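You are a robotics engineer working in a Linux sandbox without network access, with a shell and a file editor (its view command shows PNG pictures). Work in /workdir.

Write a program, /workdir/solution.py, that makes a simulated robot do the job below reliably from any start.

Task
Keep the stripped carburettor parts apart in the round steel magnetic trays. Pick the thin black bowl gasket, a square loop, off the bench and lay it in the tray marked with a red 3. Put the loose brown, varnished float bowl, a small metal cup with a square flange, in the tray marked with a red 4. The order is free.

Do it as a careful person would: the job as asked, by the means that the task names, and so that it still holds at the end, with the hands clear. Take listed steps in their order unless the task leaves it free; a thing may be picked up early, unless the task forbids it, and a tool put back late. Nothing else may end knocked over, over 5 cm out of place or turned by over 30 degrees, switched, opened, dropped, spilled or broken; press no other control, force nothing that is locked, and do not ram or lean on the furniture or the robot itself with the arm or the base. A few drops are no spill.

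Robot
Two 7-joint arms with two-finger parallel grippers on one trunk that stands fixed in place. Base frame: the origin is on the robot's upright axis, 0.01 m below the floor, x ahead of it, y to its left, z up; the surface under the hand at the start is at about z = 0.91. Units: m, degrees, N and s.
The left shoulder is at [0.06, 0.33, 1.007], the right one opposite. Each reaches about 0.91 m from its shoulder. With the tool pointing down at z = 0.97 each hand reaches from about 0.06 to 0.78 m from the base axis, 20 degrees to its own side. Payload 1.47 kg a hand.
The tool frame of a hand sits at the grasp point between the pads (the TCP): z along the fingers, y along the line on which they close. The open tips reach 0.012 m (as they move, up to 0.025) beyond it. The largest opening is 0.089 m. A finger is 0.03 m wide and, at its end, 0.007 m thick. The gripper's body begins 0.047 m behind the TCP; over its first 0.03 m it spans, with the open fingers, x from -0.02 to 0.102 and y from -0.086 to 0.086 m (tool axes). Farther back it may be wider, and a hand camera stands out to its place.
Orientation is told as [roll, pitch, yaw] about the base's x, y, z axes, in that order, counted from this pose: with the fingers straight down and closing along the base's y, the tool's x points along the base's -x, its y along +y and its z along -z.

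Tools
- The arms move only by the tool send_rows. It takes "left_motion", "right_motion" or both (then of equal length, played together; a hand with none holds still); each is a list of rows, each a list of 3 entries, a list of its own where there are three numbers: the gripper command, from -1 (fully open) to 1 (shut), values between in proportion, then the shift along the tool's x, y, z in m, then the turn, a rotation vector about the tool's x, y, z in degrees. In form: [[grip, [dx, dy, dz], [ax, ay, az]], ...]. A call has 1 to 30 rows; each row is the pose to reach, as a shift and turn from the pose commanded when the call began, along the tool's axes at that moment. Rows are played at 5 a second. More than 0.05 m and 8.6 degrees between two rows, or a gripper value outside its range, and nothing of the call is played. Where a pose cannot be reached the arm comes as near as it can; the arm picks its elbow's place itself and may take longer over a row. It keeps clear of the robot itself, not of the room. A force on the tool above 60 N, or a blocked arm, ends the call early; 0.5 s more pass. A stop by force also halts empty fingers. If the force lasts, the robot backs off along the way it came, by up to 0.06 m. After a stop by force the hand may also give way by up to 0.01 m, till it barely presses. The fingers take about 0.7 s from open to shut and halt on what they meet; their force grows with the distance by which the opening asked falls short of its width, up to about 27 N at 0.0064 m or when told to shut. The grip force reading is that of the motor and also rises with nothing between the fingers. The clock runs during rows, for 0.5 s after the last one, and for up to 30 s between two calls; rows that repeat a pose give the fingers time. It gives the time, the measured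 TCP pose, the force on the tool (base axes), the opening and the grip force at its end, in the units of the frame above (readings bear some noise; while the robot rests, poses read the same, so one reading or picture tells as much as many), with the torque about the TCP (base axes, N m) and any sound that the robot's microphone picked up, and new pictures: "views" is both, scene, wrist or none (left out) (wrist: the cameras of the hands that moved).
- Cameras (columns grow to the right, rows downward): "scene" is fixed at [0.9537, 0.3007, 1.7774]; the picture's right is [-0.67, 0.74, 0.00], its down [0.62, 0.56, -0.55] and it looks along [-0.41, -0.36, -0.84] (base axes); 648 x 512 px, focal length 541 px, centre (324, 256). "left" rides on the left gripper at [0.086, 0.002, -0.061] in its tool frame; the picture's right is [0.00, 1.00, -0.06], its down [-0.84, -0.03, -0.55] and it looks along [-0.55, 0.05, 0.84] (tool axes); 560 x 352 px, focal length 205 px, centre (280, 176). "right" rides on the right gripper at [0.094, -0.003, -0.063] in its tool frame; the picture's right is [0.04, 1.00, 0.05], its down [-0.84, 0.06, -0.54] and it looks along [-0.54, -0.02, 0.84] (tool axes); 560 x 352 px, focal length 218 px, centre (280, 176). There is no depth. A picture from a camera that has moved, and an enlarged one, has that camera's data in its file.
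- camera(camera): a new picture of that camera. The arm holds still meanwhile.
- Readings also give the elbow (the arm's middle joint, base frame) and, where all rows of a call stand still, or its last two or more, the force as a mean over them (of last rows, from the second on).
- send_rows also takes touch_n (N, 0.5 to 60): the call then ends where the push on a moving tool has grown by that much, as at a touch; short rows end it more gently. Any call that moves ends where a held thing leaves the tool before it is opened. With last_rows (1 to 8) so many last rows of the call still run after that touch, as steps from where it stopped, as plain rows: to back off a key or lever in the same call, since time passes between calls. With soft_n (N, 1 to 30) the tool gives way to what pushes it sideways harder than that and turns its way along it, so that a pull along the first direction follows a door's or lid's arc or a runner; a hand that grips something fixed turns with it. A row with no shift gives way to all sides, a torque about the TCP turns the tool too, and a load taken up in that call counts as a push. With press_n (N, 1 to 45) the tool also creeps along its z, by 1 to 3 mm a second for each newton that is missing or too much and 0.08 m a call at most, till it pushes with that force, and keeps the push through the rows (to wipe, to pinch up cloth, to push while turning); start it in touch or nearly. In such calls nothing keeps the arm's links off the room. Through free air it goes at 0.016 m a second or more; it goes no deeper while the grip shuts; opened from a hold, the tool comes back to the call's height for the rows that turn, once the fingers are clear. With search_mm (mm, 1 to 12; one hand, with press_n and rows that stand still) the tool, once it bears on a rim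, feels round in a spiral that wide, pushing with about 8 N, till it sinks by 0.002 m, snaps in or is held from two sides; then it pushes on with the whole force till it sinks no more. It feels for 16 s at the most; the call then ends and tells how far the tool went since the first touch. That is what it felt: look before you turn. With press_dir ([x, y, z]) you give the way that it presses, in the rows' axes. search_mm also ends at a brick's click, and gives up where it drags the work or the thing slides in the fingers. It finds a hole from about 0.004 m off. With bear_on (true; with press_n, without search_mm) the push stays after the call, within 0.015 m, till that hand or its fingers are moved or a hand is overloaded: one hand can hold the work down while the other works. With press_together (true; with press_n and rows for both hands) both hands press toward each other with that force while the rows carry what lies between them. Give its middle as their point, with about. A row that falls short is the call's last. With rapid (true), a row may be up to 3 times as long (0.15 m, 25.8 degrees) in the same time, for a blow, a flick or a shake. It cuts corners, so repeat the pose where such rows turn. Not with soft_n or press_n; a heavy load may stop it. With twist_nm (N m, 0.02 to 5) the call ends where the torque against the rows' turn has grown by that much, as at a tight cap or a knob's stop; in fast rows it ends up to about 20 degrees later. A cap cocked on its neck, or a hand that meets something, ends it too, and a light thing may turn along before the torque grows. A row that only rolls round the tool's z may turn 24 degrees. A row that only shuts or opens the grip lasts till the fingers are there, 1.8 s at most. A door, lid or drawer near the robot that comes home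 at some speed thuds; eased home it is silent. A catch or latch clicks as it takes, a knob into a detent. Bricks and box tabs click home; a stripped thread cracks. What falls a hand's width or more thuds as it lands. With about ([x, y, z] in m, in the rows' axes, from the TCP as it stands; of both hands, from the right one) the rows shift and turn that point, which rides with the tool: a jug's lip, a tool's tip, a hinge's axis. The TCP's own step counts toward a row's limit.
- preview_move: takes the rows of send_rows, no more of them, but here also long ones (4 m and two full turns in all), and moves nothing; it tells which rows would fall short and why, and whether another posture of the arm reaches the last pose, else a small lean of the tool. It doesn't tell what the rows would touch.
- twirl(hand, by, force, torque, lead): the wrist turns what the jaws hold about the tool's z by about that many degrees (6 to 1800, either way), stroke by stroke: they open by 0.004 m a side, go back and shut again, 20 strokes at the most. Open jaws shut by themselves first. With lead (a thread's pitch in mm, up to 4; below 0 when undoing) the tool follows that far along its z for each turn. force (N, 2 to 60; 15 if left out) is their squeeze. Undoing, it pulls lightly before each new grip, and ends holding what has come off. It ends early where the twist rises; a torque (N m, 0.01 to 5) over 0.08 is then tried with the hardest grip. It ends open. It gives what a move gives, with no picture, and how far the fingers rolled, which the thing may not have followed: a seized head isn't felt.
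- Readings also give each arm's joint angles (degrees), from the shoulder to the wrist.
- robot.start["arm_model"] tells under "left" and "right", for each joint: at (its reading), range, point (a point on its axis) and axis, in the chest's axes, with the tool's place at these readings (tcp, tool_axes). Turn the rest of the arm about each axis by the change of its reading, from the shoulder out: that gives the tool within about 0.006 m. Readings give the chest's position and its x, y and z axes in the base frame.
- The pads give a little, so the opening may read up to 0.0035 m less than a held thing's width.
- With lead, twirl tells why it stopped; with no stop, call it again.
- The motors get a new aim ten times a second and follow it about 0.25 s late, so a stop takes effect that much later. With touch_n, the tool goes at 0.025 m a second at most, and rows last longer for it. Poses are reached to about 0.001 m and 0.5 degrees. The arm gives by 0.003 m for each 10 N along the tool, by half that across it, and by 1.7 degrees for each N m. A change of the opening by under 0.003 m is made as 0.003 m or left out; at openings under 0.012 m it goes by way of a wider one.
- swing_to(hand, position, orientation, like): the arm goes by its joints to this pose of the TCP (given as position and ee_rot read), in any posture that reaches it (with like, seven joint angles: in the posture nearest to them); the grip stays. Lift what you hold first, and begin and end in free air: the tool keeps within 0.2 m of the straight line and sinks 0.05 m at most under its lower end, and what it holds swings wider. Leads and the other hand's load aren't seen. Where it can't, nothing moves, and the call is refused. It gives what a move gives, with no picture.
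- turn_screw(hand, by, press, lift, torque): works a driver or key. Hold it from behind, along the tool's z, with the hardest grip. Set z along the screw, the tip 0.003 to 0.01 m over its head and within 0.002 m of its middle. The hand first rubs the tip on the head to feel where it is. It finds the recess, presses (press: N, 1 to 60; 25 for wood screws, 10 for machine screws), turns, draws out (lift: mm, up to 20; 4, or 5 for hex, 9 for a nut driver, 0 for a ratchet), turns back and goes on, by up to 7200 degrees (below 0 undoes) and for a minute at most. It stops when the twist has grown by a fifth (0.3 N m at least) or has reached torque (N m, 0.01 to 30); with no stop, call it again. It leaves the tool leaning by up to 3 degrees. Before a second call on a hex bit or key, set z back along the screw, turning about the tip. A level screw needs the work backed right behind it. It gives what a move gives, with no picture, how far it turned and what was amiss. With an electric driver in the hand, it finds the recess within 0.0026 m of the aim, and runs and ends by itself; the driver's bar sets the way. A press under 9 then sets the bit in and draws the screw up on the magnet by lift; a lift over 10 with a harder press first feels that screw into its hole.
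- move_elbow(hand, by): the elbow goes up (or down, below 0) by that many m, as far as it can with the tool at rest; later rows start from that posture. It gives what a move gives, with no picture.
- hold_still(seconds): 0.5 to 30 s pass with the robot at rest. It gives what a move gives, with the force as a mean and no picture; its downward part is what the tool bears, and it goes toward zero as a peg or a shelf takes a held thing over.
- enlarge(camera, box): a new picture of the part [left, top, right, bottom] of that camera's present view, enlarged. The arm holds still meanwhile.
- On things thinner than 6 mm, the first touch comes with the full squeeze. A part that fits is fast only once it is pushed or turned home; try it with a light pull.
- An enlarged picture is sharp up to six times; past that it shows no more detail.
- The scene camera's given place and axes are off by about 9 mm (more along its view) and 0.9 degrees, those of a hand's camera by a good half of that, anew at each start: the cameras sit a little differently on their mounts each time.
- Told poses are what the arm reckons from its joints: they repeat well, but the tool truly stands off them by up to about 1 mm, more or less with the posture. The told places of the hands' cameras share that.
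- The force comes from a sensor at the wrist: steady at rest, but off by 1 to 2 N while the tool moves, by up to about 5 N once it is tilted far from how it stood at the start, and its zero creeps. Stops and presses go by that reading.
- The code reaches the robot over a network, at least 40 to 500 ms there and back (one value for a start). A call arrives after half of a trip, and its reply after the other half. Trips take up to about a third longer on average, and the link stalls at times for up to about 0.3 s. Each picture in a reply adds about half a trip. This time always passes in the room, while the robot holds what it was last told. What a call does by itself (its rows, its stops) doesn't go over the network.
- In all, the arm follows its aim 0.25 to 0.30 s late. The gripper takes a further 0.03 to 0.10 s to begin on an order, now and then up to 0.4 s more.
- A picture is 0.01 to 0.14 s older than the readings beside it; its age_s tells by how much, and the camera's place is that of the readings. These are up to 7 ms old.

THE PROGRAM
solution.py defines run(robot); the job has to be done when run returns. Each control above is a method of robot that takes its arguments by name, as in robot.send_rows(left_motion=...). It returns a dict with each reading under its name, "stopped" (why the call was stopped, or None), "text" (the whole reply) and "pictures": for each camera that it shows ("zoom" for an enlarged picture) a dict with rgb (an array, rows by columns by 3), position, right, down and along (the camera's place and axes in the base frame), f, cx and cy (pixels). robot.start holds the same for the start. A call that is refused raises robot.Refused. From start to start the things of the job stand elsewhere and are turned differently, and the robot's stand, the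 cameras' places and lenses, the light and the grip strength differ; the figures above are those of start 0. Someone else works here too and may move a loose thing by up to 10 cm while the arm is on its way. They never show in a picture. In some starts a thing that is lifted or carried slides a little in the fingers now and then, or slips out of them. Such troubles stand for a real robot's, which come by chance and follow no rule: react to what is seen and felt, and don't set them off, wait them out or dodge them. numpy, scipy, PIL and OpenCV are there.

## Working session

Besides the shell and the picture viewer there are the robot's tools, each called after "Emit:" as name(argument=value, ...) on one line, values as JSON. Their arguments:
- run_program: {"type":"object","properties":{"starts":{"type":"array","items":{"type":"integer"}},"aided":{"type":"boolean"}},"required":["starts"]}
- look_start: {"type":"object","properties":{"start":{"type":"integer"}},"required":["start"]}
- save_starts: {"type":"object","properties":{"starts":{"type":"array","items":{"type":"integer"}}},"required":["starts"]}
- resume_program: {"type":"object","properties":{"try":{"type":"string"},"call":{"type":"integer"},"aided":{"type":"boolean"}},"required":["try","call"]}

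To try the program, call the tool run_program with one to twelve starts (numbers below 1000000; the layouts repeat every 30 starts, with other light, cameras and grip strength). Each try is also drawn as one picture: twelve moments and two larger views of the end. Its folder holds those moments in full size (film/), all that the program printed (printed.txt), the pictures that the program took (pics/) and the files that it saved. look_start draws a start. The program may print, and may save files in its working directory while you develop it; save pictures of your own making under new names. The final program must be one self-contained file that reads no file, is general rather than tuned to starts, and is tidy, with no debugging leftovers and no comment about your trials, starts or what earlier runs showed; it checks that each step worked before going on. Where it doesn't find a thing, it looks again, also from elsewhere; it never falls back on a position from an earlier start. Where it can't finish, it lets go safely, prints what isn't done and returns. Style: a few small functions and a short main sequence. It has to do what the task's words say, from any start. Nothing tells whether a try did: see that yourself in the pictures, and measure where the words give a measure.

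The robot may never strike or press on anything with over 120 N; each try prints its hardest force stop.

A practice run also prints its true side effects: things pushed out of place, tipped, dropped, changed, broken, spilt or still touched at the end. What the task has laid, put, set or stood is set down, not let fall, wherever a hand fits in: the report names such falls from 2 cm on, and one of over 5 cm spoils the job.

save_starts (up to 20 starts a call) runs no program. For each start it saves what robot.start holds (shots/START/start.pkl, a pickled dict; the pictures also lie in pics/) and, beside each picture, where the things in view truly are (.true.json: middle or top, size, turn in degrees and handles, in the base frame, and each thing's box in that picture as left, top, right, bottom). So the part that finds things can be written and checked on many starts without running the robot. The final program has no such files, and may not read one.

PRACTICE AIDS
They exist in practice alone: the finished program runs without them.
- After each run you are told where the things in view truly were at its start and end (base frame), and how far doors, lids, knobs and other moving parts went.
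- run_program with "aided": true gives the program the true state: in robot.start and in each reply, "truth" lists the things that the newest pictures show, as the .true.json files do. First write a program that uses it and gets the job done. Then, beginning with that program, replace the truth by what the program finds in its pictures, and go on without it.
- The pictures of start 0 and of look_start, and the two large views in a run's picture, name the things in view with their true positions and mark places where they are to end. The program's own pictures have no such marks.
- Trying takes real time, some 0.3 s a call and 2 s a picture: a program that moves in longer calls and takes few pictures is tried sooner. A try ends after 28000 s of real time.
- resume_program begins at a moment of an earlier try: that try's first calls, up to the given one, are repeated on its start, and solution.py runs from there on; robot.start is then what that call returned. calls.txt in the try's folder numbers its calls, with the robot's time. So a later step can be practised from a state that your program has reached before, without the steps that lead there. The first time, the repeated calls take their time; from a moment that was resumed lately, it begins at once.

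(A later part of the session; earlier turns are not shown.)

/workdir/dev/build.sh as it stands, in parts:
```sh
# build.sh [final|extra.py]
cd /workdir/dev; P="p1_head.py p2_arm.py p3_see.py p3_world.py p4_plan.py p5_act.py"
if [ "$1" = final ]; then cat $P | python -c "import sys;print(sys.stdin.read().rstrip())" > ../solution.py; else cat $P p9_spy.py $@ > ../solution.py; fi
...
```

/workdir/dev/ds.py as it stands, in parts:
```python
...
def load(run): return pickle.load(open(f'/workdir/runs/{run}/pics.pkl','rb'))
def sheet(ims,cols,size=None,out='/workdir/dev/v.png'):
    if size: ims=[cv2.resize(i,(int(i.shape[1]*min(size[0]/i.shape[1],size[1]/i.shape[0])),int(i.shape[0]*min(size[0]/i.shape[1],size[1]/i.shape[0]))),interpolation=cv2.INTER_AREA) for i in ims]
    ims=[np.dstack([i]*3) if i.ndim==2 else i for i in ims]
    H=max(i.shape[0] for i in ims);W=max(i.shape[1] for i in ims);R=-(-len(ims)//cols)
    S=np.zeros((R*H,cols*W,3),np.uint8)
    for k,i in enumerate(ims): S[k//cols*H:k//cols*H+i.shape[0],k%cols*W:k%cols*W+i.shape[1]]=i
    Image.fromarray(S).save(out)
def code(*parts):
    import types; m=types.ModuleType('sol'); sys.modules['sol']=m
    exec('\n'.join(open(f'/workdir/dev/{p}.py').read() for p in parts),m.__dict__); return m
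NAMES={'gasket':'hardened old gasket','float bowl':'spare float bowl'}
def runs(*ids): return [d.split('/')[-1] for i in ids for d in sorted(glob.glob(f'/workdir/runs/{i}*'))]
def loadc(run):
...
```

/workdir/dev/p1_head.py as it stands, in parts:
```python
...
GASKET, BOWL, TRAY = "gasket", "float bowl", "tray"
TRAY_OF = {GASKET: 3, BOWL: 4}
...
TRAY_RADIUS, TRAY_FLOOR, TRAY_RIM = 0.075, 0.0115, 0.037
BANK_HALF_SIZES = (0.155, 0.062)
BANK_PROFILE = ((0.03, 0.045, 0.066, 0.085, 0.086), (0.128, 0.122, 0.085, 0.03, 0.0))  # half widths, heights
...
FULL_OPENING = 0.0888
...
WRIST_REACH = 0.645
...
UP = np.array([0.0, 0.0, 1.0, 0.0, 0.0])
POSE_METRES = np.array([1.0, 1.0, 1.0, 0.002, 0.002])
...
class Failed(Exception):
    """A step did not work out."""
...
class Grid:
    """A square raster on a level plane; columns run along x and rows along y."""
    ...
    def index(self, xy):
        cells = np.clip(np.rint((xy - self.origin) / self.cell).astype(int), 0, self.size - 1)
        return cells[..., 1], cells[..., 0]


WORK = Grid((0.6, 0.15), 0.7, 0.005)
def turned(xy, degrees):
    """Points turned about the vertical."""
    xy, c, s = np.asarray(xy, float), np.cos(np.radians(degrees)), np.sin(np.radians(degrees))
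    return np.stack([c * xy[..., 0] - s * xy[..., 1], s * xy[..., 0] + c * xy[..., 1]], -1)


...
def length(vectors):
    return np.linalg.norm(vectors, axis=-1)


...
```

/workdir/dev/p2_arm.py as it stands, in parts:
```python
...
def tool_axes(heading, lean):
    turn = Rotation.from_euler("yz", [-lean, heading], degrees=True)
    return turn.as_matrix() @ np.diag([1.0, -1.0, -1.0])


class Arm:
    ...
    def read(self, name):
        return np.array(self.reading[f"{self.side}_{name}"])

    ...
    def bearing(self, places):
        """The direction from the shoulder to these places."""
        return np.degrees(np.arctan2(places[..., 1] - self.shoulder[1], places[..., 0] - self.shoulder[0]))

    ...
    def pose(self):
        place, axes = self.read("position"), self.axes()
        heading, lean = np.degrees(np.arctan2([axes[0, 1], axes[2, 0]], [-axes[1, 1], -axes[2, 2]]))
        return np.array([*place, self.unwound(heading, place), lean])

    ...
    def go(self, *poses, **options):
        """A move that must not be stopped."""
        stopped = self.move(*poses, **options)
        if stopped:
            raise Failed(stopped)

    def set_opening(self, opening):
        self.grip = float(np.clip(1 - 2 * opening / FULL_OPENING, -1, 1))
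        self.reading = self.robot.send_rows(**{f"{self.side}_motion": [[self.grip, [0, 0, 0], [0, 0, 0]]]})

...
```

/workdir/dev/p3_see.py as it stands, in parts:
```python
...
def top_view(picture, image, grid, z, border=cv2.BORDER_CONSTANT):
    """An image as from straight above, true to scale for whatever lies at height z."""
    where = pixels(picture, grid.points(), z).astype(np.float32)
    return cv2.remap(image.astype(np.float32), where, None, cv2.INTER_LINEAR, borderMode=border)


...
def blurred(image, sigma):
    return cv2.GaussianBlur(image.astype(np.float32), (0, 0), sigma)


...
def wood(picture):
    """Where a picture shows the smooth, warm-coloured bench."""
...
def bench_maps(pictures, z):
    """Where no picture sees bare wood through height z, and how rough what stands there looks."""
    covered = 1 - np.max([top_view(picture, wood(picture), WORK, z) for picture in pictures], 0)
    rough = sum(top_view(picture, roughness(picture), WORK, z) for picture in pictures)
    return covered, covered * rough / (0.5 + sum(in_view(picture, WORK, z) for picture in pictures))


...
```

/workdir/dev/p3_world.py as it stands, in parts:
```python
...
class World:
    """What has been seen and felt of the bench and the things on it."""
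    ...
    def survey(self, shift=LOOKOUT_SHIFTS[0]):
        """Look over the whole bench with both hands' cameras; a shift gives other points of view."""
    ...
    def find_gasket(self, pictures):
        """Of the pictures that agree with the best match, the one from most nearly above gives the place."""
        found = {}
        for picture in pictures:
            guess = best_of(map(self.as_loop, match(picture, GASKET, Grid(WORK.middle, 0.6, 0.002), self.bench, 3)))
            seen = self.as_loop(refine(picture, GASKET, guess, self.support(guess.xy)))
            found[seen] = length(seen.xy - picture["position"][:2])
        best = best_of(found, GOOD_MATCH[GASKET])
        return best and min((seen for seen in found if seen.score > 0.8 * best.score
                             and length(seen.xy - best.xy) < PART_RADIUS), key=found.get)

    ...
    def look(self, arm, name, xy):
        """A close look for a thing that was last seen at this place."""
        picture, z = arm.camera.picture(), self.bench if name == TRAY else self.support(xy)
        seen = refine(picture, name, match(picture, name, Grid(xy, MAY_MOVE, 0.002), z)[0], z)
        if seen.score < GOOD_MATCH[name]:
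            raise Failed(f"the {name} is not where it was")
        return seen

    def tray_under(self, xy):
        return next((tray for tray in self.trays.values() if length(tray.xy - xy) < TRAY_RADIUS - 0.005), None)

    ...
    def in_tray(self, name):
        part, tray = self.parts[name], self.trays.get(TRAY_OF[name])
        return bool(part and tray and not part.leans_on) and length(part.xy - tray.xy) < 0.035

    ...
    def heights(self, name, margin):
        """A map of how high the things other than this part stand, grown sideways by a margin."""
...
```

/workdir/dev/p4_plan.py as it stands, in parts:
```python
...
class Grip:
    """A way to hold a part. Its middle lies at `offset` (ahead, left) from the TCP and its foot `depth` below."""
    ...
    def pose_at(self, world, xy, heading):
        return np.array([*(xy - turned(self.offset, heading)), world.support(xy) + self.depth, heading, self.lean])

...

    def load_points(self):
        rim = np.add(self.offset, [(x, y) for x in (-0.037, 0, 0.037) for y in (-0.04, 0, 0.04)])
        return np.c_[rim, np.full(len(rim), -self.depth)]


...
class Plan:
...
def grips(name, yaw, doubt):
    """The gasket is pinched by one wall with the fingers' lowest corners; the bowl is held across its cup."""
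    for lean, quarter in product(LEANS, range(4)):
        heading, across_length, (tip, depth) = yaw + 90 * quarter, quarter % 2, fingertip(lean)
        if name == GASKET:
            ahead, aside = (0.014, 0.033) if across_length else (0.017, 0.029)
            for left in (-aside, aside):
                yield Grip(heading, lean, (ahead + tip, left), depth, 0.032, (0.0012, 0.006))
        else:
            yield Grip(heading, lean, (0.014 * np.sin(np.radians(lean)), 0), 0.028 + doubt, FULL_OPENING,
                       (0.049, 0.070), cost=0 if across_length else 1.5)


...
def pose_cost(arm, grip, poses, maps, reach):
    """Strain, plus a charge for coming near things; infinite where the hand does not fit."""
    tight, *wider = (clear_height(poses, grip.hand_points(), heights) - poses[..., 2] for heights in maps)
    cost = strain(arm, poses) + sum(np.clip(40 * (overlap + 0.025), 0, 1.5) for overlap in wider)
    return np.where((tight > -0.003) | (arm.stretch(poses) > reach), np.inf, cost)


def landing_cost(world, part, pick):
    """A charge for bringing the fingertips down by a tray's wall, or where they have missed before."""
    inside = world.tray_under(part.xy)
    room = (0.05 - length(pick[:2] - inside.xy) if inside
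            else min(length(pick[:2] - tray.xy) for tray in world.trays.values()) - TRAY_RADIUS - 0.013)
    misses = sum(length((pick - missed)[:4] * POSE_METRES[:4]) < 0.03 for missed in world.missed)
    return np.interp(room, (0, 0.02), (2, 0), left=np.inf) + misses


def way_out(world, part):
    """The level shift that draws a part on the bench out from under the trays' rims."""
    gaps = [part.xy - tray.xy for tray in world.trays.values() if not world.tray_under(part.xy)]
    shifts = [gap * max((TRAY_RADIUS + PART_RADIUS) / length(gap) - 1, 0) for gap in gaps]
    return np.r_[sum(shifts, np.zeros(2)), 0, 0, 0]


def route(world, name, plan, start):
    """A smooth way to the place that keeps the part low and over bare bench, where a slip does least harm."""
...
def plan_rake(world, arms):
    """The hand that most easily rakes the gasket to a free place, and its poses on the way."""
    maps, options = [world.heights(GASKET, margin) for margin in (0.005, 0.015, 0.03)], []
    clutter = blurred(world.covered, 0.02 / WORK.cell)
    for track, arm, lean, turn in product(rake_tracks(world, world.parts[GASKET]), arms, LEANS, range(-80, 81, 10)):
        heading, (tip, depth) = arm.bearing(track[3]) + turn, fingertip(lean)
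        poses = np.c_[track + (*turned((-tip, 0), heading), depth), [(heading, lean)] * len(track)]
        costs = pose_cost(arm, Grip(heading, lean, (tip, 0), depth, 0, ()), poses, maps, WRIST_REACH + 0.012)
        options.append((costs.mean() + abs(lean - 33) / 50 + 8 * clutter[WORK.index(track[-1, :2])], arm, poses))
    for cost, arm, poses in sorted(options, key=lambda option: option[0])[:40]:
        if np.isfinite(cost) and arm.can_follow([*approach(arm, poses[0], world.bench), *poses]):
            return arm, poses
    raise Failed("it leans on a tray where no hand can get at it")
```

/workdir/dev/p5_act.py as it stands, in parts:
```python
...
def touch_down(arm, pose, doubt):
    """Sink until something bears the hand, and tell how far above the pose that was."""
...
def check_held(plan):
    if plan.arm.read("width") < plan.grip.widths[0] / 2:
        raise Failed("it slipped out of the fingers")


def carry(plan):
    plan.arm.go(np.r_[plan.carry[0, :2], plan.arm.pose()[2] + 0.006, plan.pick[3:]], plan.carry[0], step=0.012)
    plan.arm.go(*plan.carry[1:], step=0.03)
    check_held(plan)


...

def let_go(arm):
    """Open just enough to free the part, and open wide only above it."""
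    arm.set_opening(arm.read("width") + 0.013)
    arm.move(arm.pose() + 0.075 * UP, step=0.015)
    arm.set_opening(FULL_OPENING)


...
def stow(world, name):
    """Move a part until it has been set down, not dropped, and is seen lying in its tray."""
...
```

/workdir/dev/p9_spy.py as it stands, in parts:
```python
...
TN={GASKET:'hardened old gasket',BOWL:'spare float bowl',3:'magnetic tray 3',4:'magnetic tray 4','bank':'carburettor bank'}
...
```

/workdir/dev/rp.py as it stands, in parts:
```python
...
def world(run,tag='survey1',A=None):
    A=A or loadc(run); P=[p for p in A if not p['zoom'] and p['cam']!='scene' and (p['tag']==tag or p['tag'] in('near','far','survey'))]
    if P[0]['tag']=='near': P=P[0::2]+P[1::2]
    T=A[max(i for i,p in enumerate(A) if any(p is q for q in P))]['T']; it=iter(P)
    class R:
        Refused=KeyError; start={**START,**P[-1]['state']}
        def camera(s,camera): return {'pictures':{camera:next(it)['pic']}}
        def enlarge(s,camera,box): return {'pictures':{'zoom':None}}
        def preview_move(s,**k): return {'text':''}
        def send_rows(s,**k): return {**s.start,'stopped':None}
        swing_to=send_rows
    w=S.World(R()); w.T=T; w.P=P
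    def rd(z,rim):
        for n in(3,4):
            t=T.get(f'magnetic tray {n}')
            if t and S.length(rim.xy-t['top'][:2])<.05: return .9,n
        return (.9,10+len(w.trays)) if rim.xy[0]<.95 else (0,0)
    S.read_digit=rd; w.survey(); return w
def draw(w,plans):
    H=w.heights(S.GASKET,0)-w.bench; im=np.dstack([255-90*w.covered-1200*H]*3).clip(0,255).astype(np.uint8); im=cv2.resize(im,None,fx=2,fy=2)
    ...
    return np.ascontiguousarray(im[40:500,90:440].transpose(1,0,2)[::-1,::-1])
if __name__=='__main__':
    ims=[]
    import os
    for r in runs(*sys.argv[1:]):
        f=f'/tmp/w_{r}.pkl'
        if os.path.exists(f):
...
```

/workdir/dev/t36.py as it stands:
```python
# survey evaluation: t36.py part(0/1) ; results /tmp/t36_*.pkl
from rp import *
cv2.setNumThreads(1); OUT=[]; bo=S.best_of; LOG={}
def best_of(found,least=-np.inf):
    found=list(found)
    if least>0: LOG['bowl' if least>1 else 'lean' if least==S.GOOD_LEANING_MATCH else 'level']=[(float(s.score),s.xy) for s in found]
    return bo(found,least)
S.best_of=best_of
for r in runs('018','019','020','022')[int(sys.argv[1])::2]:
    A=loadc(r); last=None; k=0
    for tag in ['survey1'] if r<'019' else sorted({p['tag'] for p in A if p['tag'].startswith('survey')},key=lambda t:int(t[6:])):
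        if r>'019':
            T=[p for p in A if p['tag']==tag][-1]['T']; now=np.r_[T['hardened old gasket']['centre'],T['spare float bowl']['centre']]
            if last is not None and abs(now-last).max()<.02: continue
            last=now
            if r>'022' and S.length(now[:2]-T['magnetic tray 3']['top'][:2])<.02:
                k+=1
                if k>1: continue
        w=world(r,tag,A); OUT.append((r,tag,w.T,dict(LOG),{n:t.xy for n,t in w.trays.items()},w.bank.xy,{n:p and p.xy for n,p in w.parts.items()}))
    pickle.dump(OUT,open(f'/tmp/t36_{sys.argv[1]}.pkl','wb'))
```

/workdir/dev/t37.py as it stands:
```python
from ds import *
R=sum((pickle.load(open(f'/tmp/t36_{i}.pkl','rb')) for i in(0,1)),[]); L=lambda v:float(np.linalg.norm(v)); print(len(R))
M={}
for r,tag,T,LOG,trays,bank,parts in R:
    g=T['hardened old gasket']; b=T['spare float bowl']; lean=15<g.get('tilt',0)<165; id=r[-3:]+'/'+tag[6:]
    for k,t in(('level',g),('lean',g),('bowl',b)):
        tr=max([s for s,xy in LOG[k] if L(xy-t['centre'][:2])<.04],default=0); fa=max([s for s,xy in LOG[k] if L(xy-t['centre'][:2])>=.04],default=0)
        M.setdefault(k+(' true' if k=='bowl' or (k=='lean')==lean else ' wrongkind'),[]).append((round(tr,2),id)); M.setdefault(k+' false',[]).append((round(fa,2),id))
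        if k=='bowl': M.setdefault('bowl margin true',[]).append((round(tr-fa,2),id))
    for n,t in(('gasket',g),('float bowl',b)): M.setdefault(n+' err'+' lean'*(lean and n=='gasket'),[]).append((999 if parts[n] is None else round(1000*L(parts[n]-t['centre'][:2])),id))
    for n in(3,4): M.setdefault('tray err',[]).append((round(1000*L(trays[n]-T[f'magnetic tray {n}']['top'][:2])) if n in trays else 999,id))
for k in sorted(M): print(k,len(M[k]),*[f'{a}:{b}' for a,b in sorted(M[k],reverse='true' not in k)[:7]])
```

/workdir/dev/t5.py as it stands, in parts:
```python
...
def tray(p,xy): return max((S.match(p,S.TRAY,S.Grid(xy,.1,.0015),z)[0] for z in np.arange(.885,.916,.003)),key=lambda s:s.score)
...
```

```bash
cd /workdir/dev && python - <<'E'
def sub(f,a,b):
    s=open(f).read(); assert s.count(a)==1,(f,a); open(f,'w').write(s.replace(a,b))
f='p4_plan.py'
sub(f,'''    def load_points(self):''','''    def finger_points(self):
        tip = np.interp(self.opening, (0.03, FULL_OPENING), (0.0256, 0.0125))
        points = [(x, side * (self.opening / 2 + thickness), z) for x in (-0.015, 0.015) for side in (-1, 1)
                  for thickness, z in ((0.007, tip), (0.011, tip - 0.03))]
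        return points @ tool_axes(0, self.lean).T

    def load_points(self):''')
sub(f,'''            ahead, aside = (0.014, 0.033) if across_length else (0.017, 0.029)
            for left in (-aside, aside):
                yield Grip(heading, lean, (ahead + tip, left), depth, 0.032, (0.0012, 0.006))
''','''            ahead, aside = (0.014, 0.0325) if across_length else (0.017, 0.0285)
            for left in (-aside, aside):
                yield Grip(heading, lean, (tip + ahead, left), depth, 0.028, (0.0012, 0.006))
                yield Grip(heading, lean, (tip + ahead / 2, left), depth, 0.016, (0.0012, 0.006), cost=0.7)
''')
s=open(f).read()
a,b=s.index('def landing_cost'),s.index('def way_out')
s=s[:a]+'''def landing_cost(world, part, grip, pick):
    """A charge for bringing the fingers down by a tray's wall, or where they have missed before."""
    fingers, inside = grip.finger_points(), world.tray_under(part.xy)
    places = pick[:2] + turned(fingers, pick[3])
    if inside:
        room = np.interp(grip.depth + fingers[:, 2], *TRAY_WALL) - length(places - inside.xy)
    else:
        room = [length(places - tray.xy) - TRAY_RADIUS - 0.004 for tray in world.trays.values()]
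    misses = sum(length((pick - missed)[:4] * POSE_METRES[:4]) < 0.03 for missed in world.missed)
    return np.interp(np.min(room), (-0.004, 0.01), (3, 0), left=np.inf) + misses


'''+s[b:]
open(f,'w').write(s)
sub(f,'landing_cost(world, part, pick)\n','landing_cost(world, part, grip, pick)\n')
sub('p1_head.py','''BANK_HALF_SIZES =''','''TRAY_WALL = ((0.0, 0.005, 0.025), (0.053, 0.062, 0.071))  # heights over the floor, inner radii
BANK_HALF_SIZES =''')
E
```

```text
(no output)
```

```bash
cat /tmp/bash_jobs.1000/c5939165cabd/stdout /tmp/bash_jobs.1000/c5939165cabd/stderr | tail -30
```

```text
110
bowl false 110 1.35:334/16 1.28:359/6 1.28:312/2 1.27:359/3 1.27:359/13 1.27:359/1 1.27:317/4
bowl margin true 110 0.16:312/2 0.18:312/1 0.19:317/3 0.2:317/2 0.21:314/1 0.23:314/2 0.25:317/1
bowl true 110 1.37:317/3 1.39:305/1 1.43:310/4 1.43:312/1 1.43:314/1 1.44:312/2 1.45:314/2
float bowl err 110 19:312/2 17:318/3 17:315/3 17:312/1 15:312/3 15:311/6 15:305/1
gasket err 90 16:319/2 16:312/3 15:319/3 15:312/2 13:346/13 12:315/3 12:315/2
gasket err lean 20 15:337/2 10:359/13 10:331/9 8:341/9 6:359/5 6:346/9 6:346/12
lean false 110 0.4:341/7 0.4:313/1 0.37:341/9 0.37:341/3 0.37:313/4 0.35:334/11 0.33:334/2
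lean true 20 0.51:331/9 0.61:334/9 0.63:337/15 0.64:337/12 0.66:359/5 0.7:346/12 0.71:334/13
lean wrongkind 90 0.75:346/13 0.66:337/4 0.65:346/10 0.54:334/10 0.48:337/16 0.36:341/3 0.28:334/3
level false 110 0.53:337/5 0.49:337/15 0.45:337/4 0.43:359/1 0.42:359/13 0.42:359/10 0.4:359/5
level true 90 0.41:346/13 0.54:334/3 0.56:341/3 0.57:312/2 0.58:310/3 0.59:305/1 0.59:312/3
level wrongkind 20 0.57:346/9 0.57:346/12 0.42:359/13 0.4:337/2 0.37:331/2 0.36:337/12 0.28:346/2
tray err 220 18:319/2 17:319/3 17:319/1 15:306/1 14:312/1 13:321/2 13:312/2
```

```bash
cd /workdir/dev && cat > t38.py <<'E'
from ds import *
R=sum((pickle.load(open(f'/tmp/t36_{i}.pkl','rb')) for i in(0,1)),[]); L=lambda v:float(np.linalg.norm(v)); O=[]
for r,tag,T,LOG,trays,bank,parts in R:
    g=T['hardened old gasket']; lean=10<g.get('tilt',0)<170; f=lambda k,t:max([(round(s,2),xy.round(2).tolist()) for s,xy in LOG[k] if (L(xy-g['centre'][:2])<.04)==t],default=(0,0))
    a,b,c=f('level',True)[0],f('lean',True)[0],f('level',False)
    O.append((round((b-max(a,c[0])) if lean else a-max(b,c[0]),2),r[-3:],tag,'tilt',g.get('tilt'),'d',round(min(L(np.subtract(g['centre'],T[f'magnetic tray {n}']['top'])[:2]) for n in(3,4)),3),'level',a,'lean',b,'false',c))
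for o in sorted(O)[:12]: print(*o)
E
python t38.py; cat > t39.py <<'E'
from ds import *
S=code('p1_head','p2_arm','p3_see')
R=sum((pickle.load(open(f'/tmp/t36_{i}.pkl','rb')) for i in(0,1)),[]); ims=[]
for r,tag,T,LOG,trays,bank,parts in R:
    if (r[-3:],tag[6:]) in(('337','5'),('359','1')):
        g=T['hardened old gasket']; k=max(range(6),key=lambda k:LOG['level'][k][0]*(S.length(LOG['level'][k][1]-g['centre'][:2])>.04)); xy=LOG['level'][k][1]
        ps=[p['pic'] for p in loadc(r) if p['tag']==tag and not p['zoom']]; G=S.Grid(xy,.1,.001); print(xy)
        ims+=[S.top_view(ps[k],ps[k]['rgb'],G,.9).astype(np.uint8),(255*S.bench_maps(ps,.91)[0][S.WORK.index(G.points())]).astype(np.uint8)]
sheet(ims,4)
E
python t39.py
```

```text
-0.26 334 survey3 tilt 165 d 0.027 level 0.54 lean 0.28 false (0.35, [0.52, -0.43])
0.08 337 survey4 tilt 0 d 0.114 level 0.74 lean 0.66 false (0.45, [0.43, -0.1])
0.13 346 survey12 tilt 159 d 0.046 level 0.57 lean 0.7 false (0.29, [0.65, -0.43])
0.14 337 survey15 tilt 33 d 0.082 level 0 lean 0.63 false (0.49, [0.45, -0.2])
0.14 337 survey5 tilt 0 d 0.003 level 0.67 lean 0.13 false (0.53, [0.45, -0.21])
0.18 346 survey10 tilt 180 d 0.115 level 0.83 lean 0.65 false (0.28, [0.64, -0.43])
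0.19 312 survey2 tilt 0 d 0.002 level 0.57 lean 0.13 false (0.38, [0.64, -0.38])
0.19 346 survey9 tilt 148 d 0.097 level 0.57 lean 0.76 false (0.29, [0.64, -0.43])
0.2 312 survey3 tilt 0 d 0.002 level 0.59 lean 0.13 false (0.39, [0.63, -0.38])
0.2 331 survey9 tilt 56 d 0.075 level 0 lean 0.51 false (0.31, [1.13, -0.04])
0.2 341 survey3 tilt 0 d 0.108 level 0.56 lean 0.36 false (0.35, [0.33, -0.12])
0.24 341 survey7 tilt 0 d 0.121 level 0.6 lean 0.15 false (0.36, [0.34, -0.13])
[ 0.45303182 -0.21047793]
[ 0.62339075 -0.43057198]
```

View /workdir/dev/v.png

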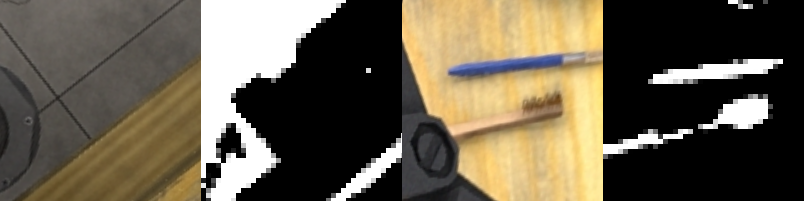

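```bash
cd /workdir/dev && cat > t40.py <<'E'
from ds import *
S=code('p1_head','p2_arm','p3_see')
ps=[p['pic'] for p in loadc('022_start337') if p['tag']=='survey5' and not p['zoom']]
ims=[p['rgb'] for p in ps]+[(255*S.wood(p)).astype(np.uint8) for p in ps]
ims=[cv2.resize(i,(230,145),interpolation=cv2.INTER_AREA) for i in ims]; sheet(ims,6,out='/tmp/a.png'); ims=[]
for r in runs('018','019','020','022'):
    ps=[p['pic'] for p in loadc(r) if p['tag'] in('survey1','near','far','survey') and not p['zoom'] and p['cam']!='scene']
    im=cv2.resize(np.ascontiguousarray((255*S.bench_maps(ps,.91)[0]).astype(np.uint8).T[::-1,::-1]),(170,170),interpolation=cv2.INTER_AREA); im=np.dstack([im]*3); cv2.putText(im,r[-3:],(3,165),0,.5,(255,0,0),1); ims.append(im)
sheet(ims,8,out='/tmp/b.png')
a,b=[np.array(Image.open(f'/tmp/{k}.png')) for k in 'ab']; Image.fromarray(np.vstack([a[:,:1360],b])).save('v.png')
E
python t40.py
```

```text
(no output)
```

View /workdir/dev/v.png

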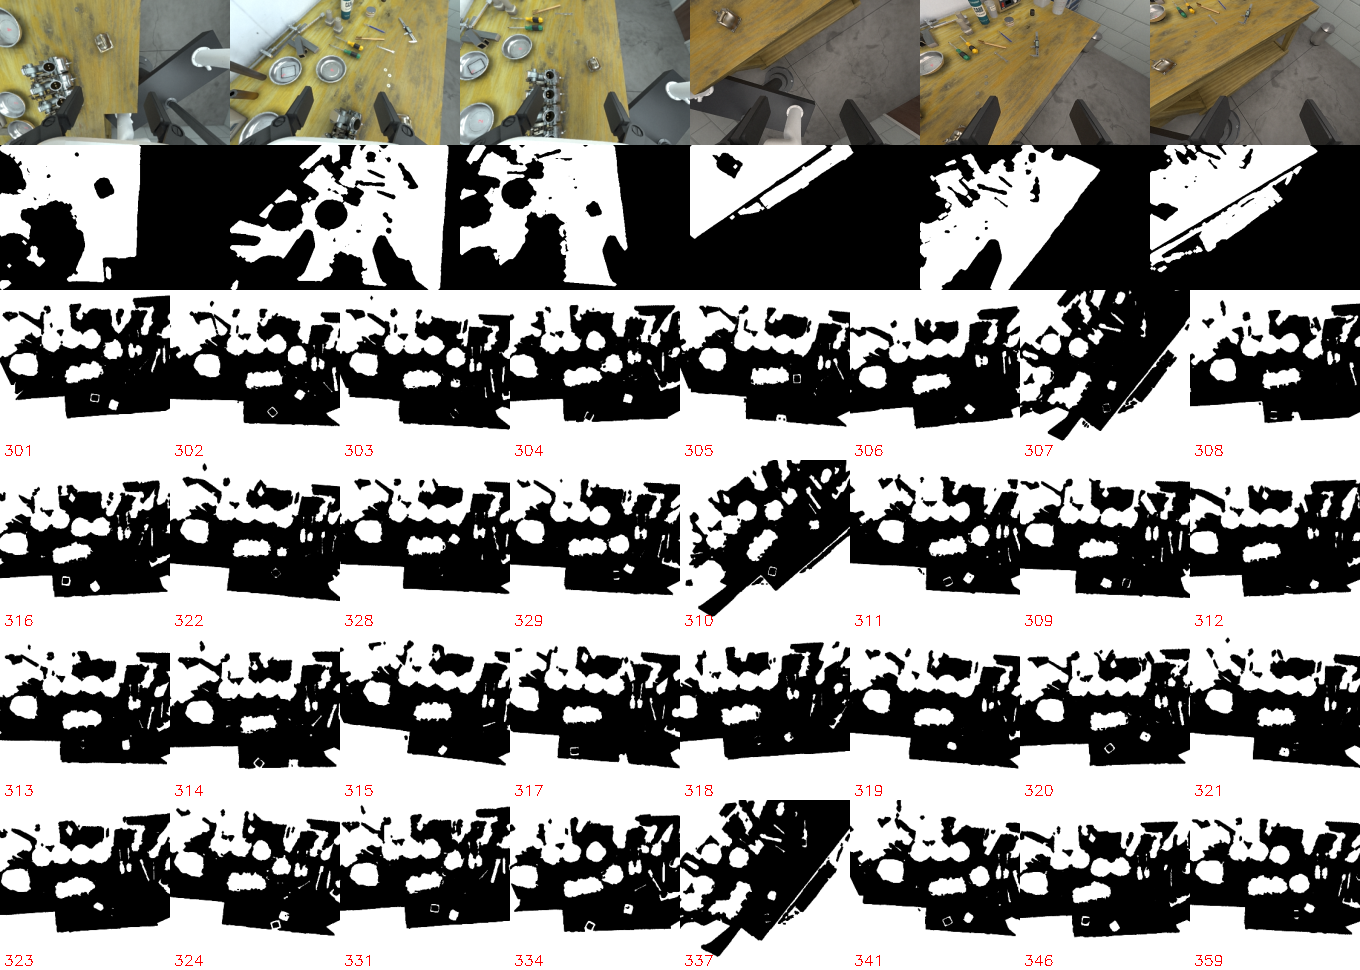

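```bash
cd /workdir/dev && python - <<'E'
import json,glob,collections,re
C=collections.Counter()
for f in glob.glob('/workdir/shots/*/pics/*scene*.true.json')+glob.glob('/workdir/shots/*/*scene*.true.json'):
    d=json.load(open(f)); d=d if isinstance(d,list) else d.get('things',d)
    for t in d:
        if t['name'] in('spare float bowl','hardened old gasket'): C[t['name'],t.get('tilt'),tuple(t['size'])]+=1
print(C)
C=collections.Counter()
for f in glob.glob('/workdir/runs/*/log.txt'):
    s=open(f).read()
    for n in('t bowl','gasket'):
        m=re.search(rf'T {n} \[.*\] \S+ (\S+)',s)
        if m: C[n,m[1]]+=1
print(C)
E
sed -n '/^def route/,/^def rake_tracks/p' p4_plan.py | tail -28; grep -n -A5 'def free_spot' p3_world.py; grep -n GOOD p1_head.py
```

```text
Counter({('hardened old gasket', 0, (0.069, 0.062, 0.002)): 40, ('spare float bowl', 0, (0.074, 0.066, 0.058)): 40})
Counter({('t bowl', '0'): 42, ('gasket', '0'): 42})
        return [hover]
    over = np.linspace(here, hover, 5)
    over[:, 2] = np.maximum(over[:, 2], bench + 0.2)
    return [*over, hover]


def make_plan(world, name, goal):
    """The easiest way for one hand to take the part to the goal, or None."""
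    part, maps = world.parts[name], [world.heights(name, margin) for margin in (0.005, 0.015, 0.03)]
    options = []
    for grip, arm in product(grips(name, part.yaw, world.doubt), world.arms):
        pick = grip.pose_at(world, part.xy, arm.unwound(grip.heading, part.xy))
        places = np.array([grip.pose_at(world, goal, arm.bearing(goal) + turn) for turn in range(-80, 81, 8)])
        costs = pose_cost(arm, grip, places, maps, WRIST_REACH + 0.012) + abs(places[:, 3] - pick[3]) / 200
        cost = (costs.min() + pose_cost(arm, grip, pick, maps, WRIST_REACH) + landing_cost(world, part, grip, pick)
                + grip.cost + abs(grip.lean - 25) / 50 + min(10 * length((arm.pose() - pick) * (POSE_METRES - UP)), 0.5))
        if np.isfinite(cost):
            options.append((cost, Plan(arm, grip, pick, places[costs.argmin()], goal)))
    for _, plan in sorted(options, key=lambda option: option[0])[:40]:
        way = [*approach(plan.arm, plan.pick, world.bench), plan.pick]
        if plan.arm.can_follow(way):
            plan.carry = route(world, name, plan, plan.pick + way_out(world, part))
            if plan.arm.can_follow([*way, *plan.carry[::2], plan.place]):
                return plan
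    return None


def rake_tracks(world, gasket):
119:    def free_spot(self):
120-        """A place on bare bench that both hands reach."""
121-        points = WORK.points()
122-        unfit = 10 * blurred(self.covered, 0.05 / WORK.cell) + length(points - (0.45, 0))
123-        return points.reshape(-1, 2)[unfit.argmin()]
124-
26:GOOD_MATCH = {GASKET: 0.38, BOWL: 0.36, TRAY: 0.38}
27:GOOD_LEANING_MATCH = 0.46
```

```bash
cd /workdir/dev && python - <<'E'
def sub(f,a,b):
    s=open(f).read(); assert s.count(a)==1,(f,a); open(f,'w').write(s.replace(a,b))
sub('p1_head.py','''{GASKET: 0.38, BOWL: 0.36, TRAY: 0.38}
GOOD_LEANING_MATCH = 0.46
''','''{GASKET: 0.45, BOWL: 0.36, TRAY: 0.38}
''')
f='p3_world.py'
sub(f,'GOOD_LEANING_MATCH','GOOD_MATCH[GASKET]')
sub(f,'''        points = WORK.points()
        unfit = 10 * blurred(self.covered, 0.05 / WORK.cell) + length(points - (0.45, 0))
''','''        points, room = WORK.points(), WORK.cell * ndimage.distance_transform_edt(self.covered < 0.5)
        unfit = length(points - (0.45, 0)) - 10 * np.minimum(room, 0.09)
''')
sub(f,'''    def free_spot(self):''','''    def height_maps(self, name):
        return [self.heights(name, margin) for margin in (0.005, 0.015, 0.03)]

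    def free_spot(self):''')
f='p4_plan.py'
sub(f,'''    part, maps = world.parts[name], [world.heights(name, margin) for margin in (0.005, 0.015, 0.03)]
    options = []
''','''    part, maps, options = world.parts[name], world.height_maps(name), []
''')
sub(f,'''        places = np.array([grip.pose_at(world, goal, arm.bearing(goal) + turn) for turn in range(-80, 81, 8)])
        costs = pose_cost(arm, grip, places, maps, WRIST_REACH + 0.012) + abs(places[:, 3] - pick[3]) / 200
        cost = (costs.min() + pose_cost(arm, grip, pick, maps, WRIST_REACH) + landing_cost(world, part, grip, pick)
                + grip.cost + abs(grip.lean - 25) / 50 + min(10 * length((arm.pose() - pick) * (POSE_METRES - UP)), 0.5))
        if np.isfinite(cost):
            options.append((cost, Plan(arm, grip, pick, places[costs.argmin()], goal)))
''','''        place, cost = best_place(world, arm, grip, pick, goal, maps)
        cost += pose_cost(arm, grip, pick, maps, WRIST_REACH) + landing_cost(world, part, grip, pick) + grip.cost
        cost += abs(grip.lean - 25) / 50 + min(10 * length((arm.pose() - pick) * (POSE_METRES - UP)), 0.5)
        if np.isfinite(cost):
            options.append((cost, Plan(arm, grip, pick, place, goal)))
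''')
sub(f,'''def make_plan(''','''def best_place(world, arm, grip, start, goal, maps):
    """The easiest pose in which this grip sets the part down at the goal, and its cost."""
    places = np.array([grip.pose_at(world, goal, arm.bearing(goal) + turn) for turn in range(-80, 81, 8)])
    costs = pose_cost(arm, grip, places, maps, WRIST_REACH + 0.012) + abs(places[:, 3] - start[3]) / 200
    return places[costs.argmin()], costs.min()


def make_plan(''')
sub(f,'''def rake_tracks(''','''def reroute(world, name, plan):
    """A new way for a part in the hand: to its moved tray, or to a free spot if this grip does not reach there."""
    for goal in (plan.goal, world.free_spot()):
        plan.place, cost = best_place(world, plan.arm, plan.grip, plan.arm.pose(), goal, world.height_maps(name))
        if np.isfinite(cost):
            break
    plan.goal, plan.carry = goal, route(world, name, plan, plan.arm.pose())


def rake_tracks(''')
sub(f,'''    maps, options = [world.heights(GASKET, margin) for margin in (0.005, 0.015, 0.03)], []
    clutter = blurred(world.covered, 0.02 / WORK.cell)
''','''    maps, clutter, options = world.height_maps(GASKET), blurred(world.covered, 0.02 / WORK.cell), []
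''')
f='p5_act.py'
s=open(f).read()
a,b=s.index('def carry('),s.index('def let_go')
s=s[:a]+'''def lift(plan):
    plan.arm.go(np.r_[plan.carry[0, :2], plan.arm.pose()[2] + 0.006, plan.pick[3:]], plan.carry[0], step=0.012)


def carry(world, name, plan):
    """Take the part over its goal and look at the tray there; a tray that has been moved is followed."""
    for _ in range(4):
        plan.arm.go(*plan.carry[1:], step=0.03)
        check_held(plan)
        planned, tray = plan.goal, world.tray_under(plan.goal)
        if tray:
            plan.goal = tray.xy = world.look(plan.arm, TRAY, planned).xy
        if length(plan.goal - planned) < 0.025:
            return
        reroute(world, name, plan)
    raise Failed("its tray does not stay in one place")


def set_down(world, plan):
    arm, place = plan.arm, plan.grip.pose_at(world, plan.goal, plan.place[3])
    arm.go(np.r_[place[:2], arm.pose()[2:]], place + 0.035 * UP, step=0.015)
    touch_down(arm, place, world.doubt)
    check_held(plan)
    let_go(arm)


'''+s[b:]
s=s.replace('''        carry(plan)
''','''        lift(plan)
        carry(world, name, plan)
''')
open(f,'w').write(s)
E
cat > inj.py <<'E'


# ---- recovery test: let a part go at awkward places of its route
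NAME=GASKET; CYCLES=4
_carry=carry; INJ={}
def carry(w,name,plan):
    if INJ.pop('w',None) is None: return _carry(w,name,plan)
    fine=np.array([np.interp(np.arange(0,36,.2),np.arange(37),c) for c in plan.carry.T]).T
    c=fine[:,:2]+turned(plan.grip.offset,fine[:,3]); d=np.min([length(c-t.xy) for t in w.trays.values()],0)
    p=((d>.015)&(d<.115 if NAME==GASKET else d<.2))*length(np.gradient(c,axis=0))+1e-9; k=INJ['rng'].choice(len(p),p=p/p.sum())
    plan.arm.go(*plan.carry[:k//5+1],fine[k],step=.03)
    plan.arm.set_opening(plan.arm.read('width')+.017); print('INJECT',c[k].round(3),'d',d[k].round(3),'h',round(fine[k,2]-plan.grip.depth-w.bench,3)); raise Failed('injected')
def truth(w,tag):
    T=w.robot.T; g=T[TN[NAME]]; d=[round(float(length(np.subtract(g['centre'][:2],T[f'magnetic tray {n}']['top'][:2]))),3) for n in(3,4)]
    print(tag,'d3,d4',d,'z',round(g['centre'][2]-w.bench,3),'tilt',g.get('tilt'),'moved',[round(1000*float(length(np.subtract(T[n].get('top',T[n].get('centre')),v.get('top',v.get('centre')))))) for n,v in INJ['T0'].items()])
def _run(robot):
    w=World(robot); w.survey(); home=w.parts[NAME].xy; INJ['rng']=np.random.default_rng(int(robot.start['pictures']['scene']['rgb'].sum()))
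    INJ['T0']={n:robot.T[n] for n in('magnetic tray 3','magnetic tray 4','carburettor bank')}
    if NAME==BOWL: stow(w,GASKET)
    for cycle in range(CYCLES):
        INJ['w']=w; global make_plan; mp=make_plan
        if cycle: make_plan=lambda w,n,g:mp(w,n,home) or mp(w,n,w.free_spot())
        transfer(w,NAME); make_plan=mp; INJ.pop('w',None)
        w.survey(); truth(w,'LANDED')
        stow(w,NAME); truth(w,'RESULT')
        if not w.in_tray(NAME): break
E
cat > inj_move.py <<'E'


# ---- moved-thing test: the first beliefs are 6-10 cm off
_transfer=transfer; DONE=set()
def transfer(w,name):
    if name not in DONE and w.parts[name]:
        DONE.add(name); rng=np.random.default_rng(int(w.robot.start['pictures']['scene']['rgb'].sum())+len(DONE))
        for s in(w.parts[name],w.trays[TRAY_OF[name]]):
            keep=dict(w.trays); w.trays={k:t for k,t in keep.items() if t is not s}; H=w.heights(name,.05 if s is w.parts[name] else .075); w.trays=keep
            for _ in range(100):
                xy=s.xy+turned((rng.uniform(.06,.1),0),rng.uniform(0,360))
                if H[WORK.index(xy)]<=w.bench and length(xy)<max(length(s.xy),.6): print('FAKED',s.xy.round(3),xy.round(3)); s.xy=xy; break
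    return _transfer(w,name)
E
echo 'NAME=BOWL; CYCLES=4' > inj_bowl.py
cat > t41.py <<'E'
from rp import *
for r in('018_start307','019_start310','020_start312','022_start337'):
    w=world(r); print(r,w.free_spot().round(2),[(lambda p:(p.arm.side,p.grip.lean,p.grip.opening))(S.make_plan(w,n,g)) for n in S.TRAY_OF for g in(w.free_spot(),w.trays[S.TRAY_OF[n]].xy)])
E
python t41.py; bash build.sh inj_move.py
```

```text
018_start307 [ 0.55 -0.03] [('right', 25, 0.028), ('left', 30, 0.028), ('right', 25, 0.0888), ('left', 25, 0.0888)]
986 ../solution.pyTraceback (most recent call last):
  File "/workdir/dev/t41.py", line 3, in <module>
    w=world(r); print(r,w.free_spot().round(2),[(lambda p:(p.arm.side,p.grip.lean,p.grip.opening))(S.make_plan(w,n,g)) for n in S.TRAY_OF for g in(w.free_spot(),w.trays[S.TRAY_OF[n]].xy)])
                                                ~~~~~~~~~~~~~~~~~~~~~~~~~~~~~~~~~~~~~~~~~~~~~~~~~~^^^^^^^^^^^^^^^^^^^^
  File "/workdir/dev/t41.py", line 3, in <lambda>
    w=world(r); print(r,w.free_spot().round(2),[(lambda p:(p.arm.side,p.grip.lean,p.grip.opening))(S.make_plan(w,n,g)) for n in S.TRAY_OF for g in(w.free_spot(),w.trays[S.TRAY_OF[n]].xy)])
                                                           ^^^^^
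AttributeError: 'NoneType' object has no attribute 'arm'
```

```bash
cd /workdir/dev && rm -f /tmp/w_*.pkl; python - <<'E'
s=open('rp.py').read()
a=s.index("        f=f'/tmp/w_"); b=s.index("        plans=[")
body=s[a:b]
s=s[:a]+"        w=cached(r)\n"+s[b:]
s=s.replace("if __name__","import os\ndef cached(r):\n"+body+"        return w\nif __name__")
open('rp.py','w').write(s)
E
cat > t41.py <<'E'
from rp import *
cv2.setNumThreads(1)
for r in runs('018','019','020')[int(sys.argv[1])::2]:
    w=cached(r); print(r[-3:],w.free_spot().round(2),'bank',w.bank.xy.round(2),*[(lambda p:p and f'{p.arm.side[0]}{p.grip.lean}/{p.grip.cost}')(S.make_plan(w,n,g)) for n in S.TRAY_OF for g in(w.free_spot(),w.trays[S.TRAY_OF[n]].xy)],flush=True)
E
export OMP_NUM_THREADS=1 OPENBLAS_NUM_THREADS=1; python t41.py 0 & python t41.py 1; wait
```

```text
301 [ 0.49 -0.04] bank [0.62 0.16] l25/0.0 l36/0.0 r25/0 r25/0
302 [ 0.42 -0.02] bank [0.56 0.08] r25/0.0 r30/0.0 r30/0 r25/0
304 [0.45 0.  ] bank [0.6  0.26] r25/0.0 l33/0.0 r25/0 r25/0
303 [ 0.43 -0.01] bank [0.57 0.17] l25/0.0 l30/0.0 r30/0 r25/0
305 [0.44 0.  ] bank [0.6 0.1] r25/0.0 r40/0.0 l25/0 r30/0
306 [ 0.43 -0.02] bank [0.54 0.18] l25/0.0 l25/0.0 l25/0 l38/0
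307 [ 0.55 -0.03] bank [0.48 0.39] r25/0.0 l30/0.0 r25/0 l25/0
308 [0.43 0.  ] bank [0.58 0.1 ] r25/0.0 r40/0.0 l25/0 r25/0
316 [0.45 0.  ] bank [0.54 0.26] r25/0.0 l20/0.0 r25/0 r25/0
322 [0.42 0.09] bank [0.57 0.17] r25/0.0 l33/0.0 r33/1.5 r33/1.5
328 [ 0.47 -0.04] bank [0.6  0.15] r25/0.0 l33/0.0 r36/1.5 r36/1.5
329 [0.46 0.03] bank [0.59 0.21] l25/0.0 l25/0.0 l36/0 l25/0
310 [ 0.45 -0.02] bank [0.6  0.18] r25/0.0 l25/0.0 r25/0 None
311 [0.43 0.  ] bank [0.58 0.04] r25/0.0 r38/0.0 l25/0 r15/0
309 [0.45 0.  ] bank [0.57 0.2 ] l25/0.0 l25/0.0 r25/0 r33/0
312 [0.45 0.  ] bank [0.55 0.27] r25/0.0 l20/0.0 l25/0 l30/0
313 [ 0.44 -0.01] bank [0.57 0.18] r25/0.0 l30/0.0 r25/0 r30/0
314 [ 0.4  -0.03] bank [0.53 0.12] r25/0.0 r36/0.0 l33/0 l42/0
315 [0.45 0.  ] bank [0.63 0.08] r25/0.0 r36/0.0 r25/0 r30/0
317 [0.45 0.  ] bank [0.6  0.26] r25/0.0 l30/0.0 l25/0 l36/0
318 [0.49 0.05] bank [0.61 0.35] l25/0.0 l30/0.0 l25/0 l42/0
319 [ 0.52 -0.08] bank [0.58 0.16] r25/0.0 l33/0.0 r25/0 r30/0
320 [ 0.43 -0.01] bank [0.55 0.12] r25/0.0 l30/0.0 l30/0 r30/0
321 [ 0.46 -0.05] bank [0.58 0.14] r25/0.0 l33/0.0 l15/0 r30/0
323 [ 0.51 -0.05] bank [0.58 0.24] r25/0.0 l25/0.0 l25/0 l38/0
324 [0.45 0.  ] bank [0.62 0.21] r25/0.0 l38/0.0 l25/0 l30/0
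```

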